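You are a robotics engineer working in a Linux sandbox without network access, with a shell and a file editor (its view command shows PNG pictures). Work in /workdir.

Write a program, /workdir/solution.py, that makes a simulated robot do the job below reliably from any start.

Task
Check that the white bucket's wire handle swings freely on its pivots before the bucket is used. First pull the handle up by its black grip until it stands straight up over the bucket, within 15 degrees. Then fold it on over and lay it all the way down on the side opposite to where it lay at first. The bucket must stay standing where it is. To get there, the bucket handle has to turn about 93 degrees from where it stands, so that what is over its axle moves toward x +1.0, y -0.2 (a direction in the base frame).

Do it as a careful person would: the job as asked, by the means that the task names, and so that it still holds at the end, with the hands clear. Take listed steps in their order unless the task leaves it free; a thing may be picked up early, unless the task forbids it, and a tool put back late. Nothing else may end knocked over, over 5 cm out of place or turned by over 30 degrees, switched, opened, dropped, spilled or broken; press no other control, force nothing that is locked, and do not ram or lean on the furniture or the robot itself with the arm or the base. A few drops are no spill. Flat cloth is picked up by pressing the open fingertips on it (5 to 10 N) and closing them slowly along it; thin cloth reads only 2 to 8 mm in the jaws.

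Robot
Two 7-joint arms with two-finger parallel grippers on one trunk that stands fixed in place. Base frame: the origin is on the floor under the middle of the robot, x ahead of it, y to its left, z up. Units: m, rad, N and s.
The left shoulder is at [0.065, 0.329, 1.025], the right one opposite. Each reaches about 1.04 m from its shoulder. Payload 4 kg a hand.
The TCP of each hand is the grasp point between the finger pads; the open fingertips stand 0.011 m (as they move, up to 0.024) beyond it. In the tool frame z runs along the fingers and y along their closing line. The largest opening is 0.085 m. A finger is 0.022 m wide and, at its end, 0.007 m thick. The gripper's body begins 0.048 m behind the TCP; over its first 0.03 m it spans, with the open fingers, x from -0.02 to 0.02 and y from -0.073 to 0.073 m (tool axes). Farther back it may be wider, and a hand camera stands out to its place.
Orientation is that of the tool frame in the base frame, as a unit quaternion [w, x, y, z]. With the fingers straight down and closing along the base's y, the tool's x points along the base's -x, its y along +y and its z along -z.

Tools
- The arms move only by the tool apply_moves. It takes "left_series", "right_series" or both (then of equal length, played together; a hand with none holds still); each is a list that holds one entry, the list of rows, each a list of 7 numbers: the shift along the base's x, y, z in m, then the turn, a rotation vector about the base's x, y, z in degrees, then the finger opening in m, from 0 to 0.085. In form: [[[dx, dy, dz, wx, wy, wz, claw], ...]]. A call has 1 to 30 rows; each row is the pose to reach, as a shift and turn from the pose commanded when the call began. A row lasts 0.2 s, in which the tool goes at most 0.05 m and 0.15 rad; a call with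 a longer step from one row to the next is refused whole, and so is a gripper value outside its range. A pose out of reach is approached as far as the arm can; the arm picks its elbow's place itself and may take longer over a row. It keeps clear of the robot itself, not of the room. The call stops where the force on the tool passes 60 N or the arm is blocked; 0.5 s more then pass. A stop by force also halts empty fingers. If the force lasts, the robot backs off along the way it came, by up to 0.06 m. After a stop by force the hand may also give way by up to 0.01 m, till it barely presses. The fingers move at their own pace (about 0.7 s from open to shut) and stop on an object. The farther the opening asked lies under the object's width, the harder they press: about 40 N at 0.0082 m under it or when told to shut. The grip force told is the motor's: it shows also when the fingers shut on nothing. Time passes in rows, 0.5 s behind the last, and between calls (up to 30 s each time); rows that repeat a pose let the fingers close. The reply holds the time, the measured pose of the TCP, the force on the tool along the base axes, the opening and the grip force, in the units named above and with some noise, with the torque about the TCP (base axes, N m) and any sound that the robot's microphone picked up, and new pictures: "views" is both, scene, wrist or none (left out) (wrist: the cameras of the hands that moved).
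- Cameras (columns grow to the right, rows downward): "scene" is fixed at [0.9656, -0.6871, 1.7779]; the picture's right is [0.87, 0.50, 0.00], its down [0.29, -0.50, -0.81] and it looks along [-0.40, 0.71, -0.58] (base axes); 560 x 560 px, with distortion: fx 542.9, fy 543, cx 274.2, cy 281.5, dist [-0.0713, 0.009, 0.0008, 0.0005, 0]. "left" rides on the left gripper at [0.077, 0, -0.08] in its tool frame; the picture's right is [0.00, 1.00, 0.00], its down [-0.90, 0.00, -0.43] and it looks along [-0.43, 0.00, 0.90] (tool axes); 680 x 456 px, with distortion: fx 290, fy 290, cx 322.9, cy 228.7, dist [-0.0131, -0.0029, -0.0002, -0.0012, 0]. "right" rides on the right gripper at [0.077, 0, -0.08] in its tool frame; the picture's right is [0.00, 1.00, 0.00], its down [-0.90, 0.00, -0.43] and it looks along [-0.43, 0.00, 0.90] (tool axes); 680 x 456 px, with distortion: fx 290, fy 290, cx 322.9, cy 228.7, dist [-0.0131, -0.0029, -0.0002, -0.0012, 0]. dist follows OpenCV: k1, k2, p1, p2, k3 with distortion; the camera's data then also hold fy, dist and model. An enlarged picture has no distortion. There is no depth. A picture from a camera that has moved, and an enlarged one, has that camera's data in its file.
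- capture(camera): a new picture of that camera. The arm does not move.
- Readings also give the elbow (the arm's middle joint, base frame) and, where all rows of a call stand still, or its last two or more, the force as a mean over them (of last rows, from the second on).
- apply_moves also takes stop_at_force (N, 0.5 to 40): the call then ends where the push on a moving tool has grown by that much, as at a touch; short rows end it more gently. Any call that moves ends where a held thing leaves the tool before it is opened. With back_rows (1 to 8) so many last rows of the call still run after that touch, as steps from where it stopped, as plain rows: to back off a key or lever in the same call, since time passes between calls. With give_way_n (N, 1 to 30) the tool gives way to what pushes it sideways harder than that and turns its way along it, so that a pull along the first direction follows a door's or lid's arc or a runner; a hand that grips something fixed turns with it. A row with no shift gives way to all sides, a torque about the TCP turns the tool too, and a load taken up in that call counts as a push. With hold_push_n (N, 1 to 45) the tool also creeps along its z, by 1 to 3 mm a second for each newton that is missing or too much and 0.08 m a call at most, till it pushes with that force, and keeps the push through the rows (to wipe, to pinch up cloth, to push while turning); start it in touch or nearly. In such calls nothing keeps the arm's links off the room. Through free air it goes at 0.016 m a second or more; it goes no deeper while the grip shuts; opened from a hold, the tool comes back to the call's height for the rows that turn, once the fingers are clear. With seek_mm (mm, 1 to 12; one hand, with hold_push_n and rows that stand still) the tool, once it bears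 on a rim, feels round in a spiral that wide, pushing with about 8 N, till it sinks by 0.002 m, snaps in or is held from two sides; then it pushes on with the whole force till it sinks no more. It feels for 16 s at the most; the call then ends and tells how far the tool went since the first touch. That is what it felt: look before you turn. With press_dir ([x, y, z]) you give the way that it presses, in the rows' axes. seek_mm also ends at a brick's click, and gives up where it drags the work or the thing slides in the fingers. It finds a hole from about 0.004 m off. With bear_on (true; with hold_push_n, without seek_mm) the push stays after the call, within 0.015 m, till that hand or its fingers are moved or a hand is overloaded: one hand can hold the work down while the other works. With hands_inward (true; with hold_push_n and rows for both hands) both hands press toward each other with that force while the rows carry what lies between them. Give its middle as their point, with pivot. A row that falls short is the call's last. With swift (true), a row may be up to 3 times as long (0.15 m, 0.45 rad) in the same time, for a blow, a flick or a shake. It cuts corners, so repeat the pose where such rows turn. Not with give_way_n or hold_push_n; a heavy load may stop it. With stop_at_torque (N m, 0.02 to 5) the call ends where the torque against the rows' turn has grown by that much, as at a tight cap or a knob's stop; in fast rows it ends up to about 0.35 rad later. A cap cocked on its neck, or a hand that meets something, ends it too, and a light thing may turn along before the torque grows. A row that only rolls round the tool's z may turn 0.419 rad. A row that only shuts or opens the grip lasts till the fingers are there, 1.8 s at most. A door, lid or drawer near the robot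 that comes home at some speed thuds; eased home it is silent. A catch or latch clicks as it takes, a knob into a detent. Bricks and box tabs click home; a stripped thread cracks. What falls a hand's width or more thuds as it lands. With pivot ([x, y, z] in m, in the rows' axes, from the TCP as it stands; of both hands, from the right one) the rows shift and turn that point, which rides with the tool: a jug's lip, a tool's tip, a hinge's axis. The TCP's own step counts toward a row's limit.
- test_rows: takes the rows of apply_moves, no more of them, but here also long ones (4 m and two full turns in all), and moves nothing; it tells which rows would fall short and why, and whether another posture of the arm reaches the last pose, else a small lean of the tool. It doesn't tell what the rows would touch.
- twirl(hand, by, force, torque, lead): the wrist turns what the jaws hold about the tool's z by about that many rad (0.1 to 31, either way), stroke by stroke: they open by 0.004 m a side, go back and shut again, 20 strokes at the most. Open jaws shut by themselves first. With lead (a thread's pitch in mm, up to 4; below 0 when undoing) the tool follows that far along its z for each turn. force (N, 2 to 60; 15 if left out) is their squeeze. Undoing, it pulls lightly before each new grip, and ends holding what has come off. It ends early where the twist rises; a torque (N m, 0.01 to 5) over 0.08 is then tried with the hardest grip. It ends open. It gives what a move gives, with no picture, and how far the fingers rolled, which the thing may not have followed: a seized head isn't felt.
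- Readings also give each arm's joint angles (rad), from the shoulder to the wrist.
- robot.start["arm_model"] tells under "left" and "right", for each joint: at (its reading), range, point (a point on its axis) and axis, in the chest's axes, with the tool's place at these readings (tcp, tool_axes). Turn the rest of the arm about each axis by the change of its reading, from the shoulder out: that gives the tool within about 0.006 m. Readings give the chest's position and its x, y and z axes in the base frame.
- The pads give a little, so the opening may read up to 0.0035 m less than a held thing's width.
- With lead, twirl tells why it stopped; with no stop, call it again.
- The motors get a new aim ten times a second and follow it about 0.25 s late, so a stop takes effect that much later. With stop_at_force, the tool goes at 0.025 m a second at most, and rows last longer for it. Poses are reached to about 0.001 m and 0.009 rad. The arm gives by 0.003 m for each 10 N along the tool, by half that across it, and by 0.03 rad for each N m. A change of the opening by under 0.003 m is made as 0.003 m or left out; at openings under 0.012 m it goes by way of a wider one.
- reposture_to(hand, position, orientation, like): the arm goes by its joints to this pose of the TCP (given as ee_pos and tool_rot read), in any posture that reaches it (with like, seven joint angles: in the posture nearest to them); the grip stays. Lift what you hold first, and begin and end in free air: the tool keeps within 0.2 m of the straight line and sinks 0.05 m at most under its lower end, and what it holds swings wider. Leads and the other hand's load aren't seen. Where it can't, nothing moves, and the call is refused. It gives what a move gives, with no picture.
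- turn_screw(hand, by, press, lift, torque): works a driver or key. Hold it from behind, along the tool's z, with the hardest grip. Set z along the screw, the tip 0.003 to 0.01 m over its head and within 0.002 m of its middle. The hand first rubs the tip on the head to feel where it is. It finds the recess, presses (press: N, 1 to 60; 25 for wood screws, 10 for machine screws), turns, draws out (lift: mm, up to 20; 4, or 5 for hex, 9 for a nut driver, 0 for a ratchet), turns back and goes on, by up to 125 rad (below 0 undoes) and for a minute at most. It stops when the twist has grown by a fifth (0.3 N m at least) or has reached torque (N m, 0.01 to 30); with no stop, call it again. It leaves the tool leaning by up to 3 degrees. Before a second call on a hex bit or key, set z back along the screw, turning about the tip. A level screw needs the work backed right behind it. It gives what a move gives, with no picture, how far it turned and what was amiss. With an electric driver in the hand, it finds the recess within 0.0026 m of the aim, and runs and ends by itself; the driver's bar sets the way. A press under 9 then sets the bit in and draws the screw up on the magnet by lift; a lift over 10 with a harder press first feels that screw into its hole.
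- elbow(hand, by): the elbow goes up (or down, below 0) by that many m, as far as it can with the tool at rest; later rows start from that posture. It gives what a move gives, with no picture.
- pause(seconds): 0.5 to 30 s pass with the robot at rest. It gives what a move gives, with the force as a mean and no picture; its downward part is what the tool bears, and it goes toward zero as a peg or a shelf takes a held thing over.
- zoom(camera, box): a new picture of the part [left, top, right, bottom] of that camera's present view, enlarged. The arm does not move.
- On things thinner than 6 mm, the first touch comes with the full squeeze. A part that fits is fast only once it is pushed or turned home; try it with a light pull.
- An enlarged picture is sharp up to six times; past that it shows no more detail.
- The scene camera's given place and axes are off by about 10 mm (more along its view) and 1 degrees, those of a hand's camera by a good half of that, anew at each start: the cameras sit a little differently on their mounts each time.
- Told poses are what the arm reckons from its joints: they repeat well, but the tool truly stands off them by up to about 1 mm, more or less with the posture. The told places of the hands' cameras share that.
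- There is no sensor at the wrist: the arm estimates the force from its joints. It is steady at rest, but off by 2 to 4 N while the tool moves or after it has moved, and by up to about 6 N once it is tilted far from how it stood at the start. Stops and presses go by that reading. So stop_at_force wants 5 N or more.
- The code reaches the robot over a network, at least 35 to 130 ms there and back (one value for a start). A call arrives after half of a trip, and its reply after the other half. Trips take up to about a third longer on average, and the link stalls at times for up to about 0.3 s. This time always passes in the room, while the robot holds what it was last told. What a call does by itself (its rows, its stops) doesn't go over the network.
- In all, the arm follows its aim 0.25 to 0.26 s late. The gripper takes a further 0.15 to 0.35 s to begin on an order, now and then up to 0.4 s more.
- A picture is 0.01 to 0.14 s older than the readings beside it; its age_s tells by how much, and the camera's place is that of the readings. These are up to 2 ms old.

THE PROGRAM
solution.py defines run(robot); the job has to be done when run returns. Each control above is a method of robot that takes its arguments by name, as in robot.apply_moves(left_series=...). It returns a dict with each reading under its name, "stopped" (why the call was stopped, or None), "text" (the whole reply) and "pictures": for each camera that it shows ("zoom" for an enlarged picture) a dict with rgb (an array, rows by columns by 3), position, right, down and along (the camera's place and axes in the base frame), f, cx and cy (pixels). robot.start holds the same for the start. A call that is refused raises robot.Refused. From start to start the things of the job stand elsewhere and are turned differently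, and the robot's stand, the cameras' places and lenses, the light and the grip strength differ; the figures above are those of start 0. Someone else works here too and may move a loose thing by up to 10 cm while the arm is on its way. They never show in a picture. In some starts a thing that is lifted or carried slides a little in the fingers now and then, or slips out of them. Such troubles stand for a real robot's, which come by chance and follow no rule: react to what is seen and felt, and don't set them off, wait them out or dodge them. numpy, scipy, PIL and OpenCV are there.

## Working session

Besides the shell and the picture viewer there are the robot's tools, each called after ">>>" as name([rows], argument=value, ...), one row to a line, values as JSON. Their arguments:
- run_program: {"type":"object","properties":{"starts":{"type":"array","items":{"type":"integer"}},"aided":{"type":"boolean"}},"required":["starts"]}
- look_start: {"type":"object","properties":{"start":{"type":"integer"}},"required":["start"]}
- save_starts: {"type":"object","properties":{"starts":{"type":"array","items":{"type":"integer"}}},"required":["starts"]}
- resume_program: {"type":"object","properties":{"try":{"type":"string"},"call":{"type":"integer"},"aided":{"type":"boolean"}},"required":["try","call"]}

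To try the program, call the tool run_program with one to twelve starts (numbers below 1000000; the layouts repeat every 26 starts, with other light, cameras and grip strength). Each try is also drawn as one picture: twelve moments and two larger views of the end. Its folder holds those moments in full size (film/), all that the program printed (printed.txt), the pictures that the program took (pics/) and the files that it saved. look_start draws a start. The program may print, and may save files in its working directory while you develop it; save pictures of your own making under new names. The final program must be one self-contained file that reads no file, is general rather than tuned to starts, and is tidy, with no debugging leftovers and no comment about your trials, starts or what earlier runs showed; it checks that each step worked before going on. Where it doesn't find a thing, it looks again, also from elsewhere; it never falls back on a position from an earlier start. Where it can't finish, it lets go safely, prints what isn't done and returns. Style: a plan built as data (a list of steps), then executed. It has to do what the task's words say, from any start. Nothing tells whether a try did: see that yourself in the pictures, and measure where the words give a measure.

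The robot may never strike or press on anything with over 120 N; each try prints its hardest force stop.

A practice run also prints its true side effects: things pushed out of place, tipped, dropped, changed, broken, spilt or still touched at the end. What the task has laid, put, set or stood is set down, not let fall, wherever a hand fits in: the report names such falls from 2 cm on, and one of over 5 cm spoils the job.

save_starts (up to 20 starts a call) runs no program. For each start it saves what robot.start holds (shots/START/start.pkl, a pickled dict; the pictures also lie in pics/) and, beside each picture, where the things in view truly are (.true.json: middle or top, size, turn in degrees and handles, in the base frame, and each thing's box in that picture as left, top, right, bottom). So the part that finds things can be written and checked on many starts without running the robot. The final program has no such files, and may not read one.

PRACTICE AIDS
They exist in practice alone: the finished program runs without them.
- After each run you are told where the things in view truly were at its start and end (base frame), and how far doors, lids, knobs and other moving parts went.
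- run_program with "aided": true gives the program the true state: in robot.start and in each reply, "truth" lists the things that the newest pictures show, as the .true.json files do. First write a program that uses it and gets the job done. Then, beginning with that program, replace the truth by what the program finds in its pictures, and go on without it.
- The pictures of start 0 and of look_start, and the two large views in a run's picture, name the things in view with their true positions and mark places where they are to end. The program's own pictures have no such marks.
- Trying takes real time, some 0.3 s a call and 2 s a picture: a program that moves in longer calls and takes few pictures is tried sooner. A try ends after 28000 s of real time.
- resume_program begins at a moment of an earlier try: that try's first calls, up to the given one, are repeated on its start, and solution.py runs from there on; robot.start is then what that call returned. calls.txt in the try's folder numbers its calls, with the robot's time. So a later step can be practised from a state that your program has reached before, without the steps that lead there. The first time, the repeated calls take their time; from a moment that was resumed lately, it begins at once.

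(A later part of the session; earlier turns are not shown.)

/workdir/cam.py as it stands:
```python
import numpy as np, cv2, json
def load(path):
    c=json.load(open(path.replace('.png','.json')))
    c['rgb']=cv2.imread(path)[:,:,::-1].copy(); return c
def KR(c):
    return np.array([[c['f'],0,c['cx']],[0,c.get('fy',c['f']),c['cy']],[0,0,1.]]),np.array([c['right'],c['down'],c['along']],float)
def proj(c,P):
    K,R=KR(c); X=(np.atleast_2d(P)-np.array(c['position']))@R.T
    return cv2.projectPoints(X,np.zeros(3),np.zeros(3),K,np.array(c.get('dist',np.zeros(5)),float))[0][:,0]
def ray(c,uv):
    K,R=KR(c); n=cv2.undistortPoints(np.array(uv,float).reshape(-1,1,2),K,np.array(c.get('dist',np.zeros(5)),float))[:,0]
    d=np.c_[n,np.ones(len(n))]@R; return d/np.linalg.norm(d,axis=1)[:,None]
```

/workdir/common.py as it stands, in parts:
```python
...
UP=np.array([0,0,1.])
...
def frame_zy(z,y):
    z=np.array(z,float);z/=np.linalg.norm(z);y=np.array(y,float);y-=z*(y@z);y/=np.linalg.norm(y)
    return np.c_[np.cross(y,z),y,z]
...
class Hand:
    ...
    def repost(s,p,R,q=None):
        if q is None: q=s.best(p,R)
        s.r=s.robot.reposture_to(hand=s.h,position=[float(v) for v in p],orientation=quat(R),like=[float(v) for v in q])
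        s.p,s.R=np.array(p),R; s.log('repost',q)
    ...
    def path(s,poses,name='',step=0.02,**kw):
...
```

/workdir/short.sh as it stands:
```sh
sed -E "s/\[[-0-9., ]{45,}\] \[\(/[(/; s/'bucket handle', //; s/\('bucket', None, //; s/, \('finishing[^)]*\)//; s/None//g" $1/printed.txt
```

View /tmp/m1.png

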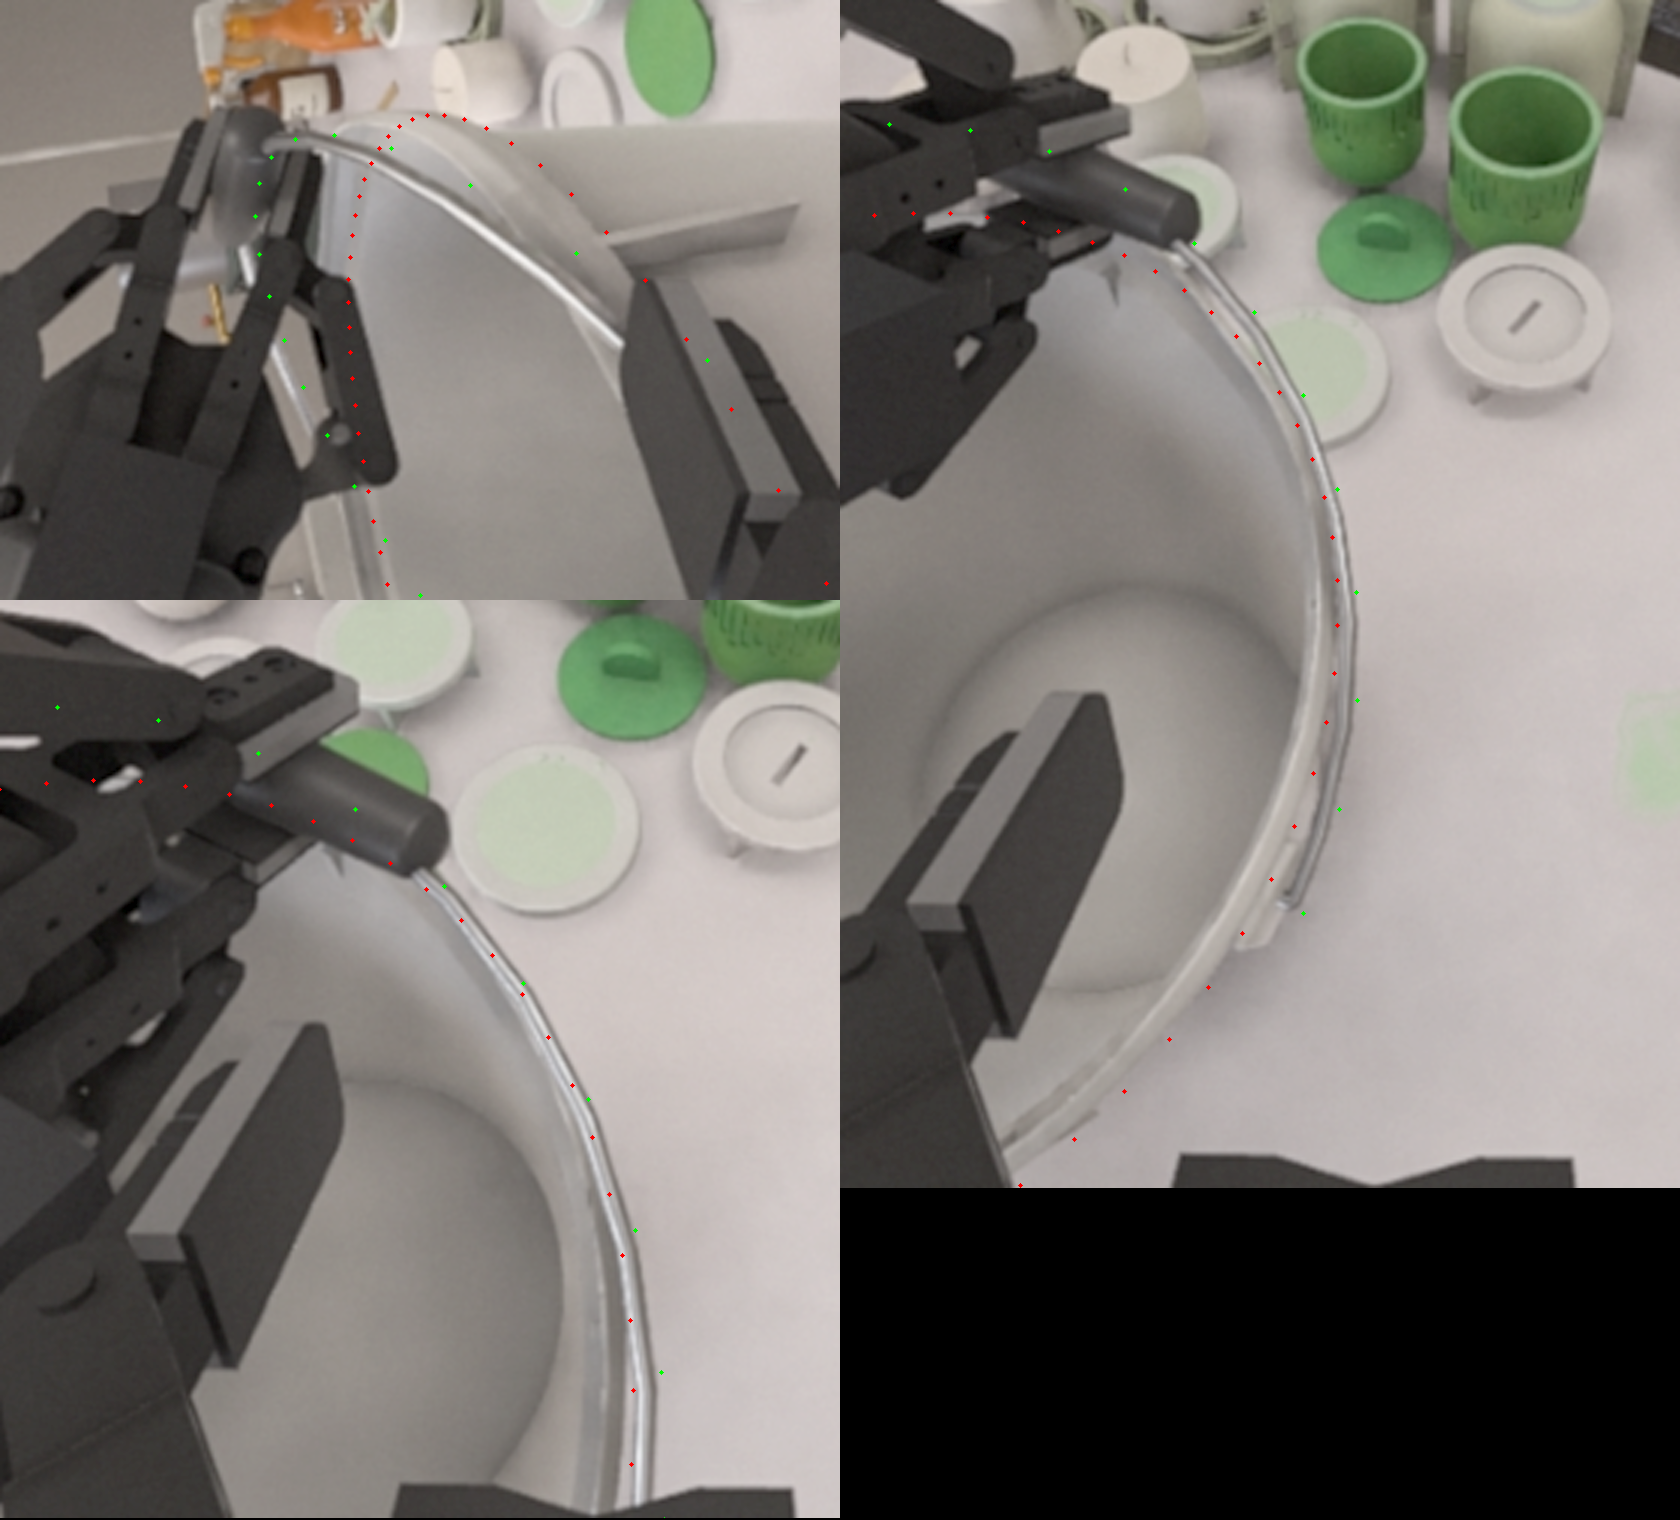

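```bash
cd /workdir && cat runs/008_start4/calls.txt | tr '\n' ';'; cat > exp.py <<'E'
def run(robot):
    np.set_printoptions(precision=3,suppress=True)
    st=pickle.load(open('/workdir/shots/4/start.pkl','rb')) if 'arm_model' not in robot.start else robot.start
    robot.start['arm_model']=st['arm_model']
    c=np.array([0.7487,0.043,1.145]); ang=np.radians(183.4); u=np.array([np.cos(ang),np.sin(ang),0]); a=np.cross(u,UP)
    A=Hand(robot,'left'); A.w=0.019; B=Hand(robot,'right')
    f=-u; s=a if a[1]<0 else -a
    lam,eps,th=np.radians([55,25,10])
    rho=f*np.cos(lam)+s*np.sin(lam); tau=f*np.sin(lam)-s*np.cos(lam)
    h=tau*np.cos(eps)-rho*np.sin(eps); d=h*np.cos(th)-UP*np.sin(th)
    R=frame_zy(d,UP)
    if R[:,0]@rho<0: R=frame_zy(d,-UP)
    n=R[:,1]*np.sign(R[2,1])
    def P(r,z): return c+rho*r+UP*z+0.011*R[:,0]-0.011*d+0.0425*n,R,0.085
    p=P(0.2,0.015)[0]-d*0.05
    B.repost(p,R)
    B.path([P(0.17,0.012)],'near',views='both')
    for r in (0.142,0.140,0.138,0.136,0.134,0.132,0.130):
        B.path([P(r,0.014)]*2,'r=%.3f'%r,step=0.004,views='wrist')
    B.path([P(0.16,0.014)]*2,'back',step=0.004,views='wrist')
E
cat kin.py common.py exp.py > solution.py
```

```text
1 9.8 s reposture_to;2 11.7 s apply_moves;3 13.0 s apply_moves;4 14.8 s apply_moves;5 17.8 s apply_moves;6 21.4 s apply_moves;7 25.2 s apply_moves;8 28.2 s apply_moves;9 30.0 s apply_moves;10 31.9 s apply_moves;11 33.7 s apply_moves;12 36.2 s apply_moves;13 37.7 s apply_moves;14 45.0 s reposture_to;15 45.8 s apply_moves;16 47.1 s apply_moves;17 49.9 s apply_moves;18 51.6 s apply_moves;
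```

>>> resume_program(try="008_start4", call=13, aided=true)

```text
start 4: the program ran to its end; ended at 58 s after 10 calls; force stops 0; side effects: pail/bail is still touched; picture: runs/009_start4/film.png
truly, at the start (base frame, m): bucket handle middle [0.621, 0.036, 1.138], turned to 93.0 degrees (shut 93.0, open -93.0); bucket middle [0.753, 0.044, 1.032], turned -87.0 degrees
truly, at the end (base frame, m): bucket handle middle [0.872, 0.051, 1.192], turned to -69.1 degrees (shut 93.0, open -93.0); bucket middle [0.748, 0.052, 1.032], turned -90.0 degrees; flat disc casting middle [1.002, 0.091, 0.912], turned -90.0 degrees; large flat lid mould middle [1.002, 0.091, 0.907], turned -90.0 degrees; flat pot lid middle [0.968, 0.205, 0.903], turned -90.0 degrees; large finned lid mould middle [1.093, -0.017, 0.92], turned -98.0 degrees; knobbed disc casting middle [1.056, 0.232, 0.922], turned -65.0 degrees; small finned lid mould middle [1.056, 0.232, 0.917], turned -65.0 degrees; knobbed pot lid middle [1.12, 0.104, 0.916], turned -70.0 degrees; large fluted pot middle [1.183, 0.035, 0.948], turned -90.0 degrees; small flat lid mould middle [0.973, 0.32, 0.905], turned -90.0 degrees; small fluted pot middle [1.187, 0.157, 0.943], turned -90.0 degrees; large candle middle [1.121, 0.296, 0.937], turned -75.0 degrees
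truly, parts that move: bucket handle turns from 93 (shut) to -93 (open) degrees: 93 at the start, -69.1 to 93 on the way, -69.1 at the end; finishing drawer slides from 0 (shut) to 360 (open) mm: 0 at the start, 0 to 0 on the way, 0 at the end; vibrator switch turns from 0 (shut) to 50 (open) degrees: -0 at the start, -0 to -0 on the way, -0 at the end
repost [-0.193  1.021 -0.133  0.491 -1.252  1.253 -0.124] 46.0 None [0.859, -0.1659, 1.213] F [1.6, 1.1, -0.3] w 0.0852 0.0 [-0.201, 1.026, -0.173, 0.482, -1.215, 1.248, -0.138] [('bucket handle', -69.1, [0.872, 0.05, 1.193], None), ('bucket', None, [0.749, 0.043, 1.032], 0)] []
near 47.3 None [0.8627, -0.0981, 1.2011] F [0.8, -0.2, -0.2] w 0.0852 0.1 [-0.11, 1.007, -0.188, 0.565, -1.216, 1.126, -0.096] [('bucket handle', -69.0, [0.873, 0.05, 1.193], None), ('bucket', None, [0.749, 0.043, 1.032], 0)] []
r=0.142 49.8 None [0.8452, -0.0766, 1.2026] F [1.6, 0.0, 0.2] w 0.0852 0.1 [-0.098, 0.935, -0.215, 0.714, -1.237, 1.063, -0.024] [('bucket handle', -69.1, [0.873, 0.05, 1.192], None), ('bucket', None, [0.749, 0.043, 1.032], 0)] []
r=0.140 50.8 None [0.844, -0.0749, 1.2032] F [2.2, 0.0, -0.7] w 0.0852 0.1 [-0.098, 0.93, -0.215, 0.723, -1.237, 1.058, -0.023] [('bucket handle', -69.0, [0.873, 0.05, 1.193], None), ('bucket', None, [0.749, 0.043, 1.032], 0)] []
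r=0.138 51.8 None [0.8428, -0.0737, 1.2026] F [1.5, 0.0, -2.1] w 0.0852 0.4 [-0.096, 0.927, -0.216, 0.733, -1.239, 1.054, -0.016] [('bucket handle', -69.1, [0.872, 0.05, 1.192], None), ('bucket', None, [0.748, 0.044, 1.032], 0)] []
r=0.136 52.9 None [0.8417, -0.0724, 1.2026] F [0.2, -0.9, -0.8] w 0.0852 0.1 [-0.094, 0.923, -0.218, 0.738, -1.239, 1.051, -0.014] [('bucket handle', -69.0, [0.873, 0.051, 1.193], None), ('bucket', None, [0.749, 0.046, 1.032], 0)] []
r=0.134 53.9 None [0.8401, -0.0711, 1.2026] F [0.5, -1.0, 0.0] w 0.0852 0.1 [-0.094, 0.918, -0.218, 0.747, -1.239, 1.047, -0.01] [('bucket handle', -69.0, [0.873, 0.051, 1.193], None), ('bucket', None, [0.749, 0.048, 1.032], 0)] []
r=0.132 54.9 None [0.8391, -0.0698, 1.2024] F [1.5, -1.7, -0.4] w 0.0852 0.8 [-0.094, 0.915, -0.22, 0.756, -1.241, 1.044, -0.005] [('bucket handle', -69.1, [0.872, 0.051, 1.192], None), ('bucket', None, [0.748, 0.05, 1.032], 0)] []
r=0.130 55.9 None [0.8385, -0.0682, 1.2021] F [1.9, -1.7, -0.1] w 0.0852 0.7 [-0.093, 0.913, -0.222, 0.763, -1.243, 1.038, -0.003] [('bucket handle', -68.9, [0.873, 0.052, 1.193], None), ('bucket', None, [0.749, 0.052, 1.032], 0)] []
back 58.3 None [0.8567, -0.091, 1.202] F [1.6, 0.5, -1.2] w 0.0852 0.0 [-0.108, 0.981, -0.202, 0.618, -1.216, 1.103, -0.073] [('bucket handle', -69.1, [0.872, 0.051, 1.192], None), ('bucket', None, [0.748, 0.052, 1.032], 0)] []
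```

```bash
cd /workdir && python3 - <<'E'
s=open('exp.py').read()
i=s.index("    for r in (0.142")
s=s[:i]+'''    A.path([(A.p+UP*0.008,A.R,0.04)]*5,'A open',views='wrist')
    for r in (0.148,0.147,0.146,0.145,0.144,0.143,0.142,0.141,0.140):
        B.path([P(r,0.016)]*2+[P(r,0.034)]*3,'r=%.3f up'%r,step=0.01,views='wrist')
        B.path([P(r,0.016)]*2,'down',step=0.01)
    B.path([P(0.141,0.016)]*2+[P(0.141,0.028)]*3,'up',step=0.01,views='wrist')
    A.path([(A.p-A.R[:,2]*0.08,A.R,0.04)],'A out',step=0.01,views='wrist')
    for z in (0.02,0.012,0.004,-0.004,-0.012):
        B.path([P(0.141,z)]*2,'z=%.3f'%z,step=0.004,views='wrist')
    B.path([P(0.2,-0.012)]*2,'back',step=0.01,views='both')
'''
open('exp.py','w').write(s)
E
cat kin.py common.py exp.py > solution.py
```

```text
(no output)
```

>>> resume_program(try="008_start4", call=13, aided=true)

```text
start 4: the program ran to its end; ended at 90 s after 29 calls; force stops 0; side effects: none; picture: runs/010_start4/film.png
truly, at the start (base frame, m): bucket handle middle [0.621, 0.036, 1.138], turned to 93.0 degrees (shut 93.0, open -93.0); bucket middle [0.753, 0.044, 1.032], turned -87.0 degrees
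truly, at the end (base frame, m): bucket handle middle [0.878, 0.054, 1.138], turned to -93.0 degrees (shut 93.0, open -93.0); bucket middle [0.745, 0.049, 1.032], turned -88.0 degrees; vibrating plate middle [0.97, -0.36, 0.989], slid to 0.0 (shut -0.002, open 0.005); large finned lid mould middle [1.093, -0.017, 0.92], turned -98.0 degrees; flat disc casting middle [1.002, 0.091, 0.912], turned -90.0 degrees; large flat lid mould middle [1.002, 0.091, 0.907], turned -90.0 degrees; flat pot lid middle [0.968, 0.205, 0.903], turned -90.0 degrees; large fluted pot middle [1.183, 0.035, 0.948], turned -90.0 degrees; knobbed pot lid middle [1.12, 0.104, 0.916], turned -70.0 degrees; knobbed disc casting middle [1.056, 0.232, 0.922], turned -65.0 degrees; small finned lid mould middle [1.056, 0.232, 0.917], turned -65.0 degrees
truly, parts that move: bucket handle turns from 93 (shut) to -93 (open) degrees: 93 at the start, -93 to 93 on the way, -93 at the end; vibrator switch turns from 0 (shut) to 50 (open) degrees: -0 at the start, -0 to -0 on the way, -0 at the end; finishing drawer slides from 0 (shut) to 360 (open) mm: 0 at the start, 0 to 0 on the way, 0 at the end; vibrating plate slides from -2 (shut) to 5 (open) mm: 0 at the start, 0 to 0 on the way, 0 at the end
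 -0.0753, 1.2045] F [0.4, 0.8, -0.6] w 0.0852 0.0 [-0.089, 0.929, -0.19, 0.723, -1.262, 1.065, -0.014] [('bucket handle', -70.4, [0.872, 0.052, 1.19], None), ('bucket', None, [0.747, 0.047, 1.032], 0)] []
r=0.140 up 75.4 None [0.8444, -0.0748, 1.2228] F [4.7, 0.7, -1.2] w 0.0852 0.2 [-0.082, 0.923, -0.178, 0.672, -1.241, 1.08, -0.072] [('bucket handle', -70.1, [0.871, 0.052, 1.19], None), ('bucket', None, [0.746, 0.047, 1.033], 0)] []
down 76.6 None [0.8438, -0.0745, 1.2046] F [1.5, 1.6, -0.2] w 0.0852 0.0 [-0.091, 0.927, -0.195, 0.728, -1.258, 1.061, -0.012] [('bucket handle', -70.3, [0.871, 0.052, 1.19], None), ('bucket', None, [0.746, 0.047, 1.032], 0)] []
up 78.4 None [0.8446, -0.0753, 1.217] F [0.2, 0.3, 0.0] w 0.0852 0.0 [-0.086, 0.925, -0.187, 0.686, -1.244, 1.075, -0.054] [('bucket handle', -70.2, [0.871, 0.052, 1.19], None), ('bucket', None, [0.746, 0.047, 1.032], 0)] []
A out 80.8 None [0.8108, 0.0476, 1.2445] F [-0.1, 1.2, 0.0] w 0.04 0.1 [0.323, 0.702, -0.613, 0.834, -1.876, -1.004, 0.524] [('bucket handle', -93.0, [0.878, 0.052, 1.138], None), ('bucket', None, [0.746, 0.047, 1.032], 0)] []
z=0.020 82.3 None [0.8445, -0.0752, 1.209] F [0.2, 0.4, 1.3] w 0.0852 0.1 [-0.089, 0.927, -0.194, 0.709, -1.25, 1.066, -0.031] [('bucket handle', -93.0, [0.878, 0.052, 1.138], None), ('bucket', None, [0.746, 0.047, 1.032], 0)] []
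z=0.012 83.7 None [0.8446, -0.0754, 1.2005] F [1.5, 0.6, 0.3] w 0.0852 0.1 [-0.094, 0.93, -0.201, 0.73, -1.257, 1.059, -0.003] [('bucket handle', -93.0, [0.878, 0.052, 1.138], None), ('bucket', None, [0.746, 0.047, 1.032], 0)] []
z=0.004 85.1 None [0.8445, -0.0753, 1.1931] F [2.5, -1.1, 0.7] w 0.0852 0.0 [-0.098, 0.934, -0.208, 0.75, -1.264, 1.051, 0.021] [('bucket handle', -93.0, [0.878, 0.052, 1.138], None), ('bucket', None, [0.746, 0.047, 1.032], 0)] []
z=-0.004 86.5 None [0.8446, -0.0765, 1.184] F [3.7, -2.0, 1.6] w 0.086 0.1 [-0.103, 0.937, -0.215, 0.771, -1.269, 1.044, 0.047] [('bucket handle', -93.0, [0.878, 0.052, 1.138], None), ('bucket', None, [0.746, 0.047, 1.032], 0)] []
z=-0.012 87.9 None [0.8445, -0.0757, 1.1765] F [2.1, 2.1, 0.1] w 0.0852 0.0 [-0.105, 0.942, -0.222, 0.787, -1.276, 1.038, 0.068] [('bucket handle', -93.0, [0.878, 0.054, 1.138], None), ('bucket', None, [0.745, 0.049, 1.032], 0)] []
back 89.9 None [0.8814, -0.1221, 1.1761] F [1.0, 0.9, 0.8] w 0.0852 0.0 [-0.129, 1.1, -0.173, 0.443, -1.215, 1.173, -0.11] [('bucket handle', -93.0, [0.878, 0.054, 1.138], None), ('bucket', None, [0.745, 0.049, 1.032], 0)] []
```

```bash
cd /workdir && sh short.sh runs/010_start4 | grep -v ^down | cut -c1-170
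```

```text
repost [-0.193  1.021 -0.133  0.491 -1.252  1.253 -0.124] 45.9  [0.8591, -0.1659, 1.2127] F [1.6, 1.1, -0.5] w 0.0852 0.0 [(-69.0, [0.873, 0.05, 1.193], ), [0.749, 0.043,
near 47.5  [0.8628, -0.0985, 1.2002] F [0.7, -0.5, -0.2] w 0.0852 0.1 [(-69.0, [0.873, 0.05, 1.193], ), [0.749, 0.043, 1.032], 0)] []
A open 49.1  [0.8812, 0.0519, 1.2076] F [0.3, 0.0, 0.2] w 0.04 0.0 [(-71.2, [0.875, 0.05, 1.188], ), [0.749, 0.043, 1.032], 0)] []
r=0.148 up 51.3  [0.849, -0.0811, 1.2227] F [2.6, 0.4, -0.6] w 0.0852 0.0 [(-71.1, [0.875, 0.05, 1.188], ), [0.749, 0.043, 1.032], 0)] []
r=0.147 up 54.3  [0.8479, -0.0801, 1.2227] F [2.1, 0.3, 0.4] w 0.0852 0.0 [(-71.1, [0.875, 0.05, 1.188], ), [0.749, 0.043, 1.032], 0)] []
r=0.146 up 57.4  [0.8478, -0.0796, 1.2231] F [3.0, -0.5, 0.5] w 0.0852 0.1 [(-71.0, [0.874, 0.05, 1.188], ), [0.749, 0.043, 1.032], 0)] []
r=0.145 up 60.4  [0.847, -0.0789, 1.2228] F [2.3, 0.2, -0.6] w 0.0852 0.1 [(-71.1, [0.875, 0.05, 1.188], ), [0.749, 0.043, 1.032], 0)] []
r=0.144 up 63.4  [0.8461, -0.0779, 1.2223] F [2.4, 0.0, -0.7] w 0.0852 0.1 [(-70.5, [0.874, 0.051, 1.189], ), [0.748, 0.044, 1.033], 0)] []
r=0.143 up 66.4  [0.8458, -0.0775, 1.2227] F [1.9, -0.5, -0.3] w 0.0852 0.3 [(-70.6, [0.873, 0.051, 1.189], ), [0.748, 0.045, 1.032], 0)] []
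r=0.142 up 69.4  [0.8452, -0.0762, 1.2228] F [1.3, 0.0, -1.6] w 0.0852 0.5 [(-70.4, [0.872, 0.051, 1.19], ), [0.747, 0.045, 1.032], 0)] []
r=0.141 up 72.4  [0.8444, -0.0757, 1.2229] F [2.9, -0.1, -1.5] w 0.0852 0.5 [(-70.2, [0.872, 0.052, 1.19], ), [0.747, 0.046, 1.033], 0)] []
r=0.140 up 75.4  [0.8444, -0.0748, 1.2228] F [4.7, 0.7, -1.2] w 0.0852 0.2 [(-70.1, [0.871, 0.052, 1.19], ), [0.746, 0.047, 1.033], 0)] []
up 78.4  [0.8446, -0.0753, 1.217] F [0.2, 0.3, 0.0] w 0.0852 0.0 [(-70.2, [0.871, 0.052, 1.19], ), [0.746, 0.047, 1.032], 0)] []
A out 80.8  [0.8108, 0.0476, 1.2445] F [-0.1, 1.2, 0.0] w 0.04 0.1 [(-93.0, [0.878, 0.052, 1.138], ), [0.746, 0.047, 1.032], 0)] []
z=0.020 82.3  [0.8445, -0.0752, 1.209] F [0.2, 0.4, 1.3] w 0.0852 0.1 [(-93.0, [0.878, 0.052, 1.138], ), [0.746, 0.047, 1.032], 0)] []
z=0.012 83.7  [0.8446, -0.0754, 1.2005] F [1.5, 0.6, 0.3] w 0.0852 0.1 [(-93.0, [0.878, 0.052, 1.138], ), [0.746, 0.047, 1.032], 0)] []
z=0.004 85.1  [0.8445, -0.0753, 1.1931] F [2.5, -1.1, 0.7] w 0.0852 0.0 [(-93.0, [0.878, 0.052, 1.138], ), [0.746, 0.047, 1.032], 0)] []
z=-0.004 86.5  [0.8446, -0.0765, 1.184] F [3.7, -2.0, 1.6] w 0.086 0.1 [(-93.0, [0.878, 0.052, 1.138], ), [0.746, 0.047, 1.032], 0)] []
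z=-0.012 87.9  [0.8445, -0.0757, 1.1765] F [2.1, 2.1, 0.1] w 0.0852 0.0 [(-93.0, [0.878, 0.054, 1.138], ), [0.745, 0.049, 1.032], 0)] []
back 89.9  [0.8814, -0.1221, 1.1761] F [1.0, 0.9, 0.8] w 0.0852 0.0 [(-93.0, [0.878, 0.054, 1.138], ), [0.745, 0.049, 1.032], 0)] []
```

```bash
cd /workdir && ls runs/010_start4/pics | grep png | tr '\n' ' '; python3 - <<'E'
from cam import *
import glob
fs=sorted(glob.glob('runs/010_start4/pics/*right.png'))
sel=[fs[i] for i in (-17,-16,-11,-8,-7,-6,-4,-2,-1)]
outs=[]
for f in sel:
    c=load(f); S=3; box=(330,220,530,400)
    im=cv2.resize(c['rgb'][box[1]:box[3],box[0]:box[2],::-1],None,fx=S,fy=S,interpolation=cv2.INTER_CUBIC)
    im=np.clip(255*(im/255.)**0.7,0,255).astype(np.uint8); cv2.putText(im,f[-13:],(3,14),0,0.5,(0,255,255),1)
    outs.append(im)
cv2.imwrite('/tmp/m1.png',np.vstack([np.hstack(outs[i:i+3]) for i in (0,3,6)]))
E
```

```text
019_left.png 019_scene.png 022_right.png 022_scene.png 023_left.png 024_right.png 027_right.png 029_right.png 032_right.png 034_right.png 037_right.png 039_right.png 042_right.png 044_right.png 047_right.png 048_left.png 049_right.png 051_right.png 052_right.png 053_right.png 054_right.png 056_right.png 056_scene.png 
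```

View /tmp/m1.png

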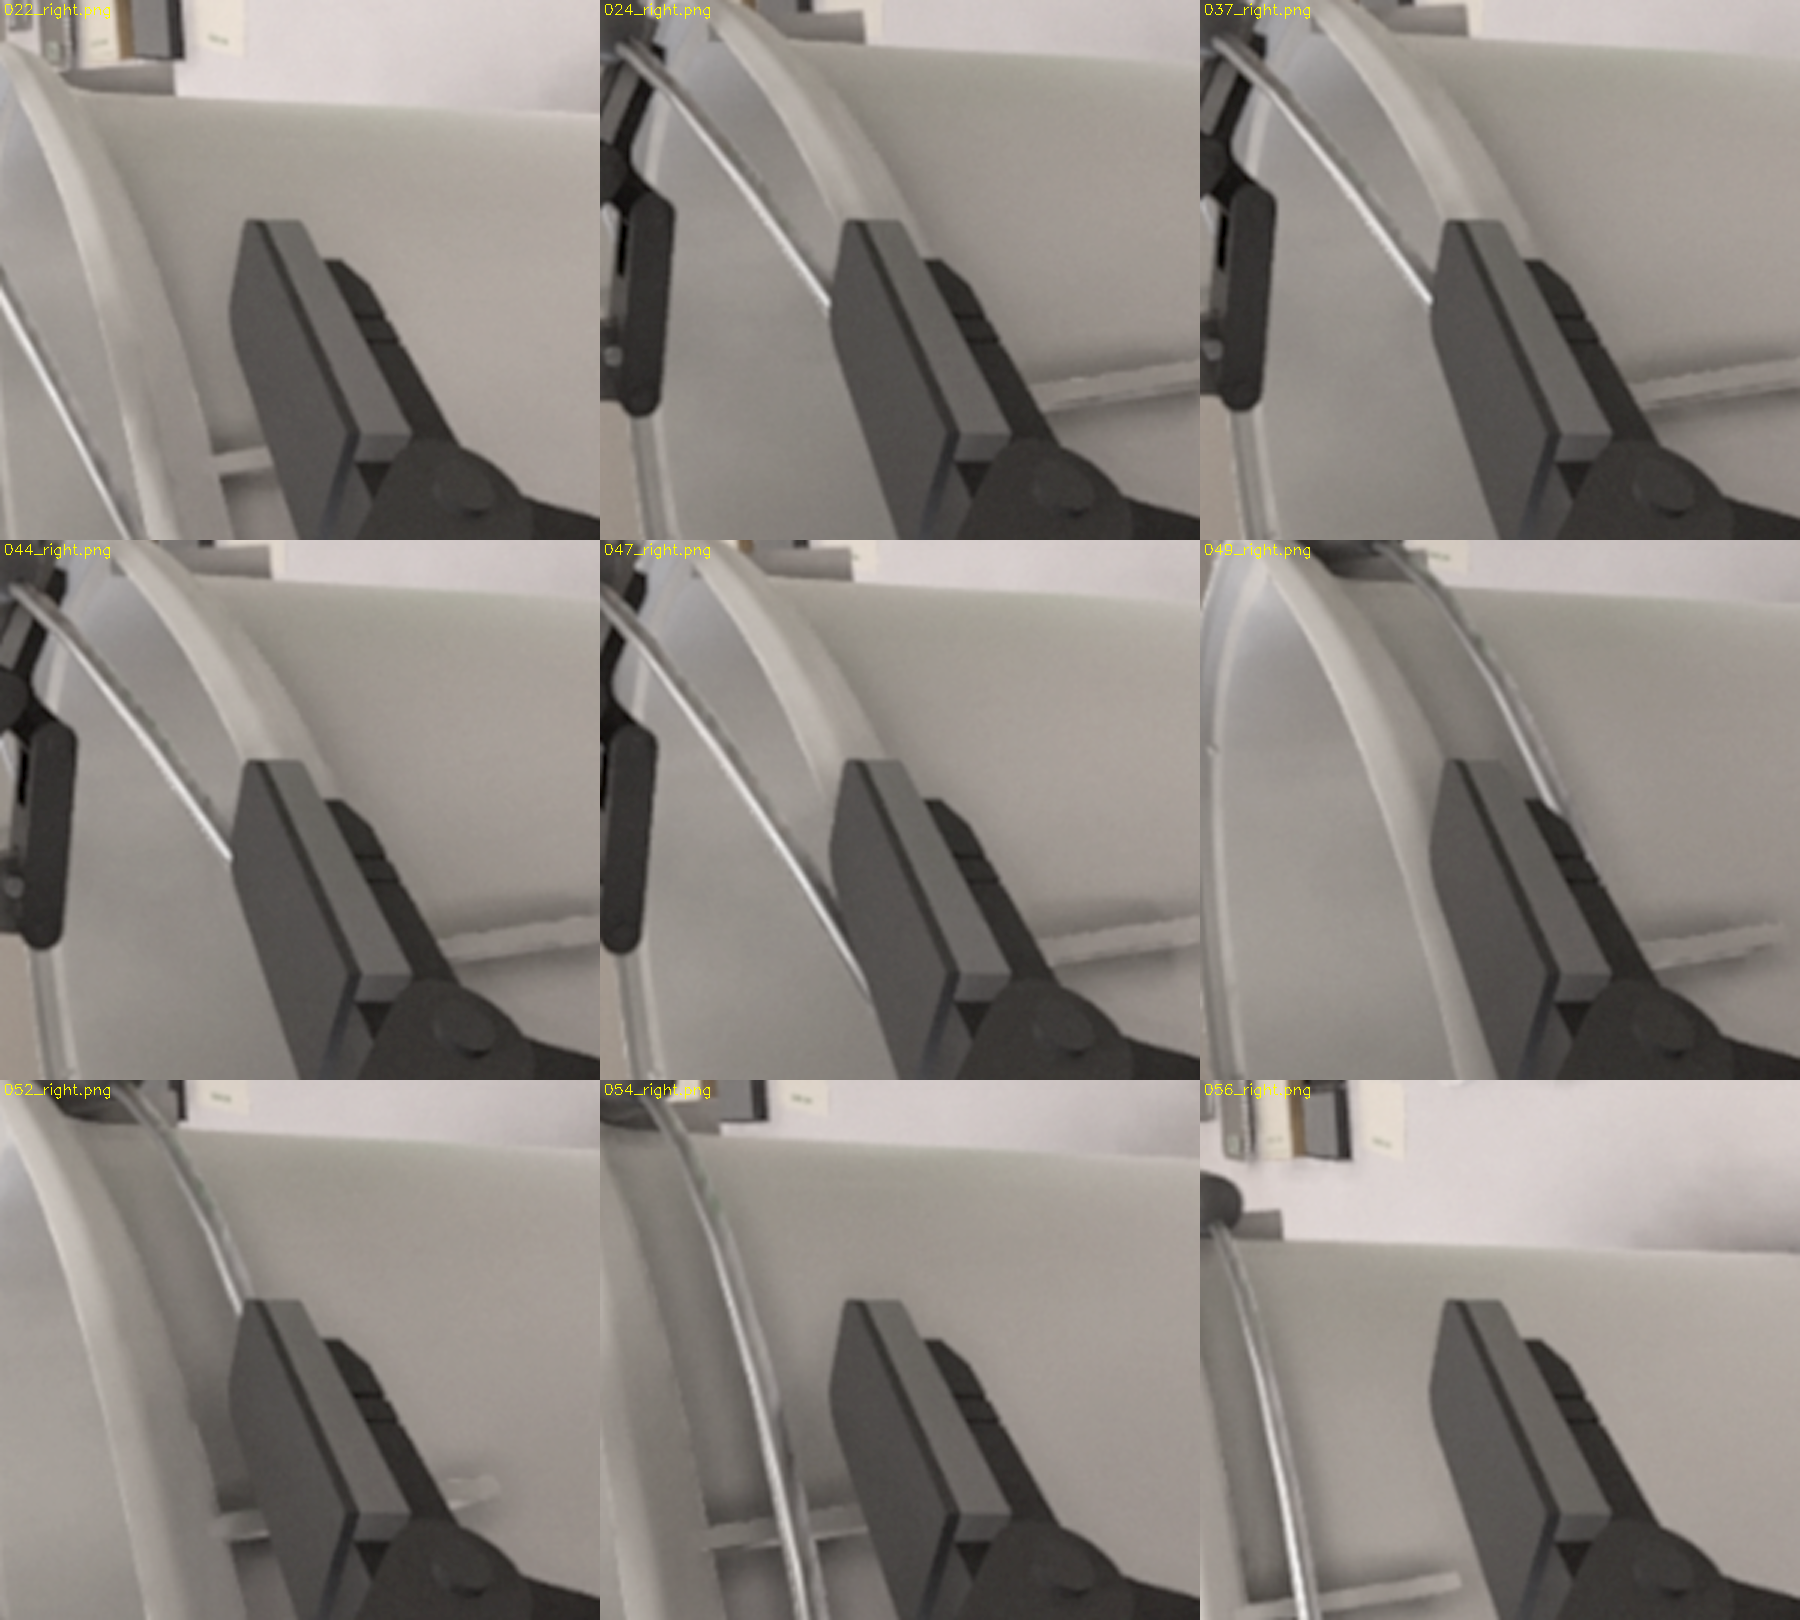

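```bash
cd /workdir && cat > exp.py <<'E'
def run(robot):
    np.set_printoptions(precision=3,suppress=True)
    st=pickle.load(open('/workdir/shots/4/start.pkl','rb')) if 'arm_model' not in robot.start else robot.start
    robot.start['arm_model']=st['arm_model']
    c=np.array([0.7487,0.043,1.145]); ang=np.radians(183.4); u=np.array([np.cos(ang),np.sin(ang),0]); a=np.cross(u,UP)
    A=Hand(robot,'left'); A.w=0.019; B=Hand(robot,'right')
    f=-u; s=a if a[1]<0 else -a
    lam,eps,th=np.radians([60,30,10])
    rho=f*np.cos(lam)+s*np.sin(lam); tau=f*np.sin(lam)-s*np.cos(lam)
    h=tau*np.cos(eps)-rho*np.sin(eps); d=h*np.cos(th)-UP*np.sin(th)
    R=frame_zy(d,UP)
    if R[:,0]@rho<0: R=frame_zy(d,-UP)
    n=R[:,1]*np.sign(R[2,1])
    def P(r,z): return c+rho*r+UP*z+0.011*R[:,0]-0.011*d+0.0425*n,R,0.085
    p=P(0.2,0.015)[0]-d*0.05
    B.repost(p,R)
    B.path([P(0.15,0.016)],'near')
    B.path([P(0.137,0.016)]*2,'lip',step=0.003,views='wrist')
    A.path([(A.p+UP*0.008,A.R,0.04)]*5,'A open',views='wrist')
    for r in (0.137,0.138,0.139,0.140,0.141):
        B.path([P(r,0.016)]*2+[P(r,0.028)]*3,'r=%.3f up'%r,step=0.004,views='wrist')
        B.path([P(r,0.016)]*2,'down',step=0.004,views='wrist')
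    B.path([P(0.135,0.016)]*2+[P(0.1355,0.024)]*3,'up',step=0.004,views='wrist')
    A.path([(A.p-A.R[:,2]*0.08,A.R,0.04)],'A out',step=0.01,views='wrist')
    for z in (0.02,0.012,0.004,-0.004,-0.012):
        B.path([P(0.1355,z)]*2,'z=%.3f'%z,step=0.004,views='wrist')
    B.path([P(0.2,-0.012)]*2,'back',step=0.01,views='both')
E
cat kin.py common.py exp.py > solution.py
```

```text
(no output)
```

>>> resume_program(try="008_start4", call=13, aided=true)

```text
start 4: the program ran to its end; ended at 85 s after 22 calls; force stops 0; side effects: none; picture: runs/011_start4/film.png
truly, at the start (base frame, m): bucket handle middle [0.621, 0.036, 1.138], turned to 93.0 degrees (shut 93.0, open -93.0); bucket middle [0.753, 0.044, 1.032], turned -87.0 degrees
truly, at the end (base frame, m): bucket handle middle [0.877, 0.047, 1.138], turned to -93.0 degrees (shut 93.0, open -93.0); bucket middle [0.744, 0.048, 1.032], turned -90.0 degrees; vibrating plate middle [0.97, -0.36, 0.989], slid to 0.0 (shut -0.002, open 0.005); large finned lid mould middle [1.093, -0.017, 0.92], turned -98.0 degrees; flat disc casting middle [1.002, 0.091, 0.912], turned -90.0 degrees; large flat lid mould middle [1.002, 0.091, 0.907], turned -90.0 degrees; flat pot lid middle [0.968, 0.205, 0.903], turned -90.0 degrees; large fluted pot middle [1.183, 0.035, 0.948], turned -90.0 degrees; knobbed pot lid middle [1.12, 0.104, 0.916], turned -70.0 degrees; knobbed disc casting middle [1.056, 0.232, 0.922], turned -65.0 degrees; small finned lid mould middle [1.056, 0.232, 0.917], turned -65.0 degrees
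truly, parts that move: bucket handle turns from 93 (shut) to -93 (open) degrees: 93 at the start, -93 to 93 on the way, -93 at the end; vibrator switch turns from 0 (shut) to 50 (open) degrees: -0 at the start, -0 to -0 on the way, -0 at the end; finishing drawer slides from 0 (shut) to 360 (open) mm: 0 at the start, 0 to 0 on the way, 0 at the end; vibrating plate slides from -2 (shut) to 5 (open) mm: 0 at the start, 0 to 0 on the way, 0 at the end
 1.2043] F [1.4, -0.6, 0.1] w 0.0852 0.1 [-0.11, 0.899, -0.204, 0.784, -1.265, 1.066, 0.016] [('bucket handle', -70.4, [0.872, 0.049, 1.19], None), ('bucket', None, [0.746, 0.047, 1.032], 0)] []
r=0.141 up 68.4 None [0.8347, -0.0828, 1.2169] F [2.8, 1.3, -0.8] w 0.0852 0.0 [-0.106, 0.895, -0.195, 0.745, -1.251, 1.08, -0.026] [('bucket handle', -70.4, [0.872, 0.049, 1.19], None), ('bucket', None, [0.747, 0.047, 1.032], 0)] []
down 70.1 None [0.8345, -0.0823, 1.2047] F [1.5, 1.1, -0.5] w 0.0852 0.0 [-0.112, 0.901, -0.206, 0.778, -1.262, 1.068, 0.012] [('bucket handle', -70.4, [0.872, 0.049, 1.19], None), ('bucket', None, [0.747, 0.047, 1.032], 0)] []
up 72.3 None [0.8322, -0.0777, 1.2119] F [2.2, 0.4, -2.7] w 0.0852 1.3 [-0.105, 0.888, -0.204, 0.777, -1.257, 1.063, -0.002] [('bucket handle', -69.9, [0.871, 0.049, 1.191], None), ('bucket', None, [0.746, 0.047, 1.033], 0)] []
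A out 75.4 None [0.8106, 0.0469, 1.2443] F [-0.1, 0.8, -1.5] w 0.04 0.0 [0.325, 0.702, -0.613, 0.834, -1.876, -1.005, 0.524] [('bucket handle', -69.9, [0.871, 0.049, 1.191], None), ('bucket', None, [0.746, 0.047, 1.033], 0)] []
z=0.020 76.6 None [0.8322, -0.0779, 1.2088] F [1.5, 0.5, -2.1] w 0.0852 0.1 [-0.106, 0.89, -0.208, 0.785, -1.258, 1.061, 0.007] [('bucket handle', -72.7, [0.872, 0.049, 1.185], None), ('bucket', None, [0.746, 0.047, 1.032], 0)] []
z=0.012 78.0 None [0.8323, -0.0783, 1.1999] F [1.8, -0.3, -1.5] w 0.0852 0.6 [-0.11, 0.895, -0.215, 0.805, -1.265, 1.054, 0.033] [('bucket handle', -79.6, [0.875, 0.048, 1.169], None), ('bucket', None, [0.745, 0.048, 1.032], 0)] []
z=0.004 79.5 None [0.8316, -0.0782, 1.1931] F [2.6, 0.2, -0.4] w 0.0852 0.1 [-0.115, 0.895, -0.222, 0.827, -1.274, 1.045, 0.059] [('bucket handle', -85.0, [0.876, 0.048, 1.157], None), ('bucket', None, [0.744, 0.048, 1.033], 0)] []
z=-0.004 80.9 None [0.8315, -0.0778, 1.1846] F [2.6, 0.1, 0.9] w 0.0852 0.7 [-0.117, 0.902, -0.229, 0.845, -1.279, 1.038, 0.082] [('bucket handle', -91.1, [0.877, 0.047, 1.143], None), ('bucket', None, [0.744, 0.048, 1.032], 0)] []
z=-0.012 82.3 None [0.8315, -0.0775, 1.1767] F [1.4, 0.0, 1.1] w 0.0852 0.1 [-0.12, 0.906, -0.234, 0.86, -1.286, 1.031, 0.105] [('bucket handle', -93.0, [0.877, 0.047, 1.138], None), ('bucket', None, [0.744, 0.048, 1.032], 0)] []
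back 84.5 None [0.8671, -0.132, 1.1759] F [1.8, -1.1, -0.2] w 0.0852 0.0 [-0.161, 1.044, -0.192, 0.564, -1.227, 1.168, -0.045] [('bucket handle', -93.0, [0.877, 0.047, 1.138], None), ('bucket', None, [0.744, 0.048, 1.032], 0)] []
```

```bash
cd /workdir && sh short.sh runs/011_start4 | sed -E 's/ w 0.[0-9]+ [0-9.]+//' | cut -c1-150
```

```text
repost [-0.219  0.966 -0.137  0.608 -1.274  1.253 -0.059] 45.9  [0.8451, -0.1765, 1.2121] F [2.0, 0.8, -0.3] [(-69.1, [0.873, 0.05, 1.192], ), [0.749,
near 47.5  [0.8399, -0.0909, 1.205] F [1.5, 0.1, -1.4] [(-69.1, [0.873, 0.05, 1.192], ), [0.749, 0.043, 1.032], 0)] []
lip 49.4  [0.8325, -0.0802, 1.2048] F [1.7, -1.9, -0.8] [(-69.1, [0.873, 0.05, 1.192], ), [0.749, 0.044, 1.032], 0)] []
A open 51.0  [0.881, 0.0522, 1.2081] F [-0.2, 0.4, -0.2] [(-71.2, [0.875, 0.05, 1.188], ), [0.75, 0.045, 1.032], 0)] []
r=0.137 up 53.2  [0.8327, -0.0793, 1.2171] F [0.8, 0.4, -0.3] [(-64.8, [0.87, 0.051, 1.202], ), [0.75, 0.046, 1.033], 0)] []
down 54.8  [0.832, -0.0791, 1.2048] F [1.4, 0.9, -0.6] [(-70.8, [0.874, 0.05, 1.189], ), [0.748, 0.046, 1.032], 0)] []
r=0.138 up 57.0  [0.8329, -0.0803, 1.2163] F [2.5, -0.6, -2.0] [(-67.5, [0.87, 0.05, 1.196], ), [0.748, 0.046, 1.033], 0)] []
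down 58.6  [0.8327, -0.08, 1.2045] F [1.8, 0.3, -0.7] [(-70.6, [0.872, 0.049, 1.189], ), [0.747, 0.047, 1.032], 0)] []
r=0.139 up 60.8  [0.8341, -0.0815, 1.2162] F [1.8, 0.4, -1.0] [(-69.0, [0.871, 0.049, 1.193], ), [0.747, 0.047, 1.032], 0)] []
down 62.4  [0.8339, -0.0811, 1.2048] F [2.6, 0.1, -0.8] [(-70.4, [0.872, 0.049, 1.189], ), [0.747, 0.047, 1.032], 0)] []
r=0.140 up 64.6  [0.8343, -0.0823, 1.2165] F [1.8, 0.4, -1.2] [(-70.2, [0.872, 0.049, 1.19], ), [0.747, 0.047, 1.032], 0)] []
down 66.2  [0.8341, -0.0819, 1.2043] F [1.4, -0.6, 0.1] [(-70.4, [0.872, 0.049, 1.19], ), [0.746, 0.047, 1.032], 0)] []
r=0.141 up 68.4  [0.8347, -0.0828, 1.2169] F [2.8, 1.3, -0.8] [(-70.4, [0.872, 0.049, 1.19], ), [0.747, 0.047, 1.032], 0)] []
down 70.1  [0.8345, -0.0823, 1.2047] F [1.5, 1.1, -0.5] [(-70.4, [0.872, 0.049, 1.19], ), [0.747, 0.047, 1.032], 0)] []
up 72.3  [0.8322, -0.0777, 1.2119] F [2.2, 0.4, -2.7] [(-69.9, [0.871, 0.049, 1.191], ), [0.746, 0.047, 1.033], 0)] []
A out 75.4  [0.8106, 0.0469, 1.2443] F [-0.1, 0.8, -1.5] [(-69.9, [0.871, 0.049, 1.191], ), [0.746, 0.047, 1.033], 0)] []
z=0.020 76.6  [0.8322, -0.0779, 1.2088] F [1.5, 0.5, -2.1] [(-72.7, [0.872, 0.049, 1.185], ), [0.746, 0.047, 1.032], 0)] []
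z=0.012 78.0  [0.8323, -0.0783, 1.1999] F [1.8, -0.3, -1.5] [(-79.6, [0.875, 0.048, 1.169], ), [0.745, 0.048, 1.032], 0)] []
z=0.004 79.5  [0.8316, -0.0782, 1.1931] F [2.6, 0.2, -0.4] [(-85.0, [0.876, 0.048, 1.157], ), [0.744, 0.048, 1.033], 0)] []
z=-0.004 80.9  [0.8315, -0.0778, 1.1846] F [2.6, 0.1, 0.9] [(-91.1, [0.877, 0.047, 1.143], ), [0.744, 0.048, 1.032], 0)] []
z=-0.012 82.3  [0.8315, -0.0775, 1.1767] F [1.4, 0.0, 1.1] [(-93.0, [0.877, 0.047, 1.138], ), [0.744, 0.048, 1.032], 0)] []
back 84.5  [0.8671, -0.132, 1.1759] F [1.8, -1.1, -0.2] [(-93.0, [0.877, 0.047, 1.138], ), [0.744, 0.048, 1.032], 0)] []
```

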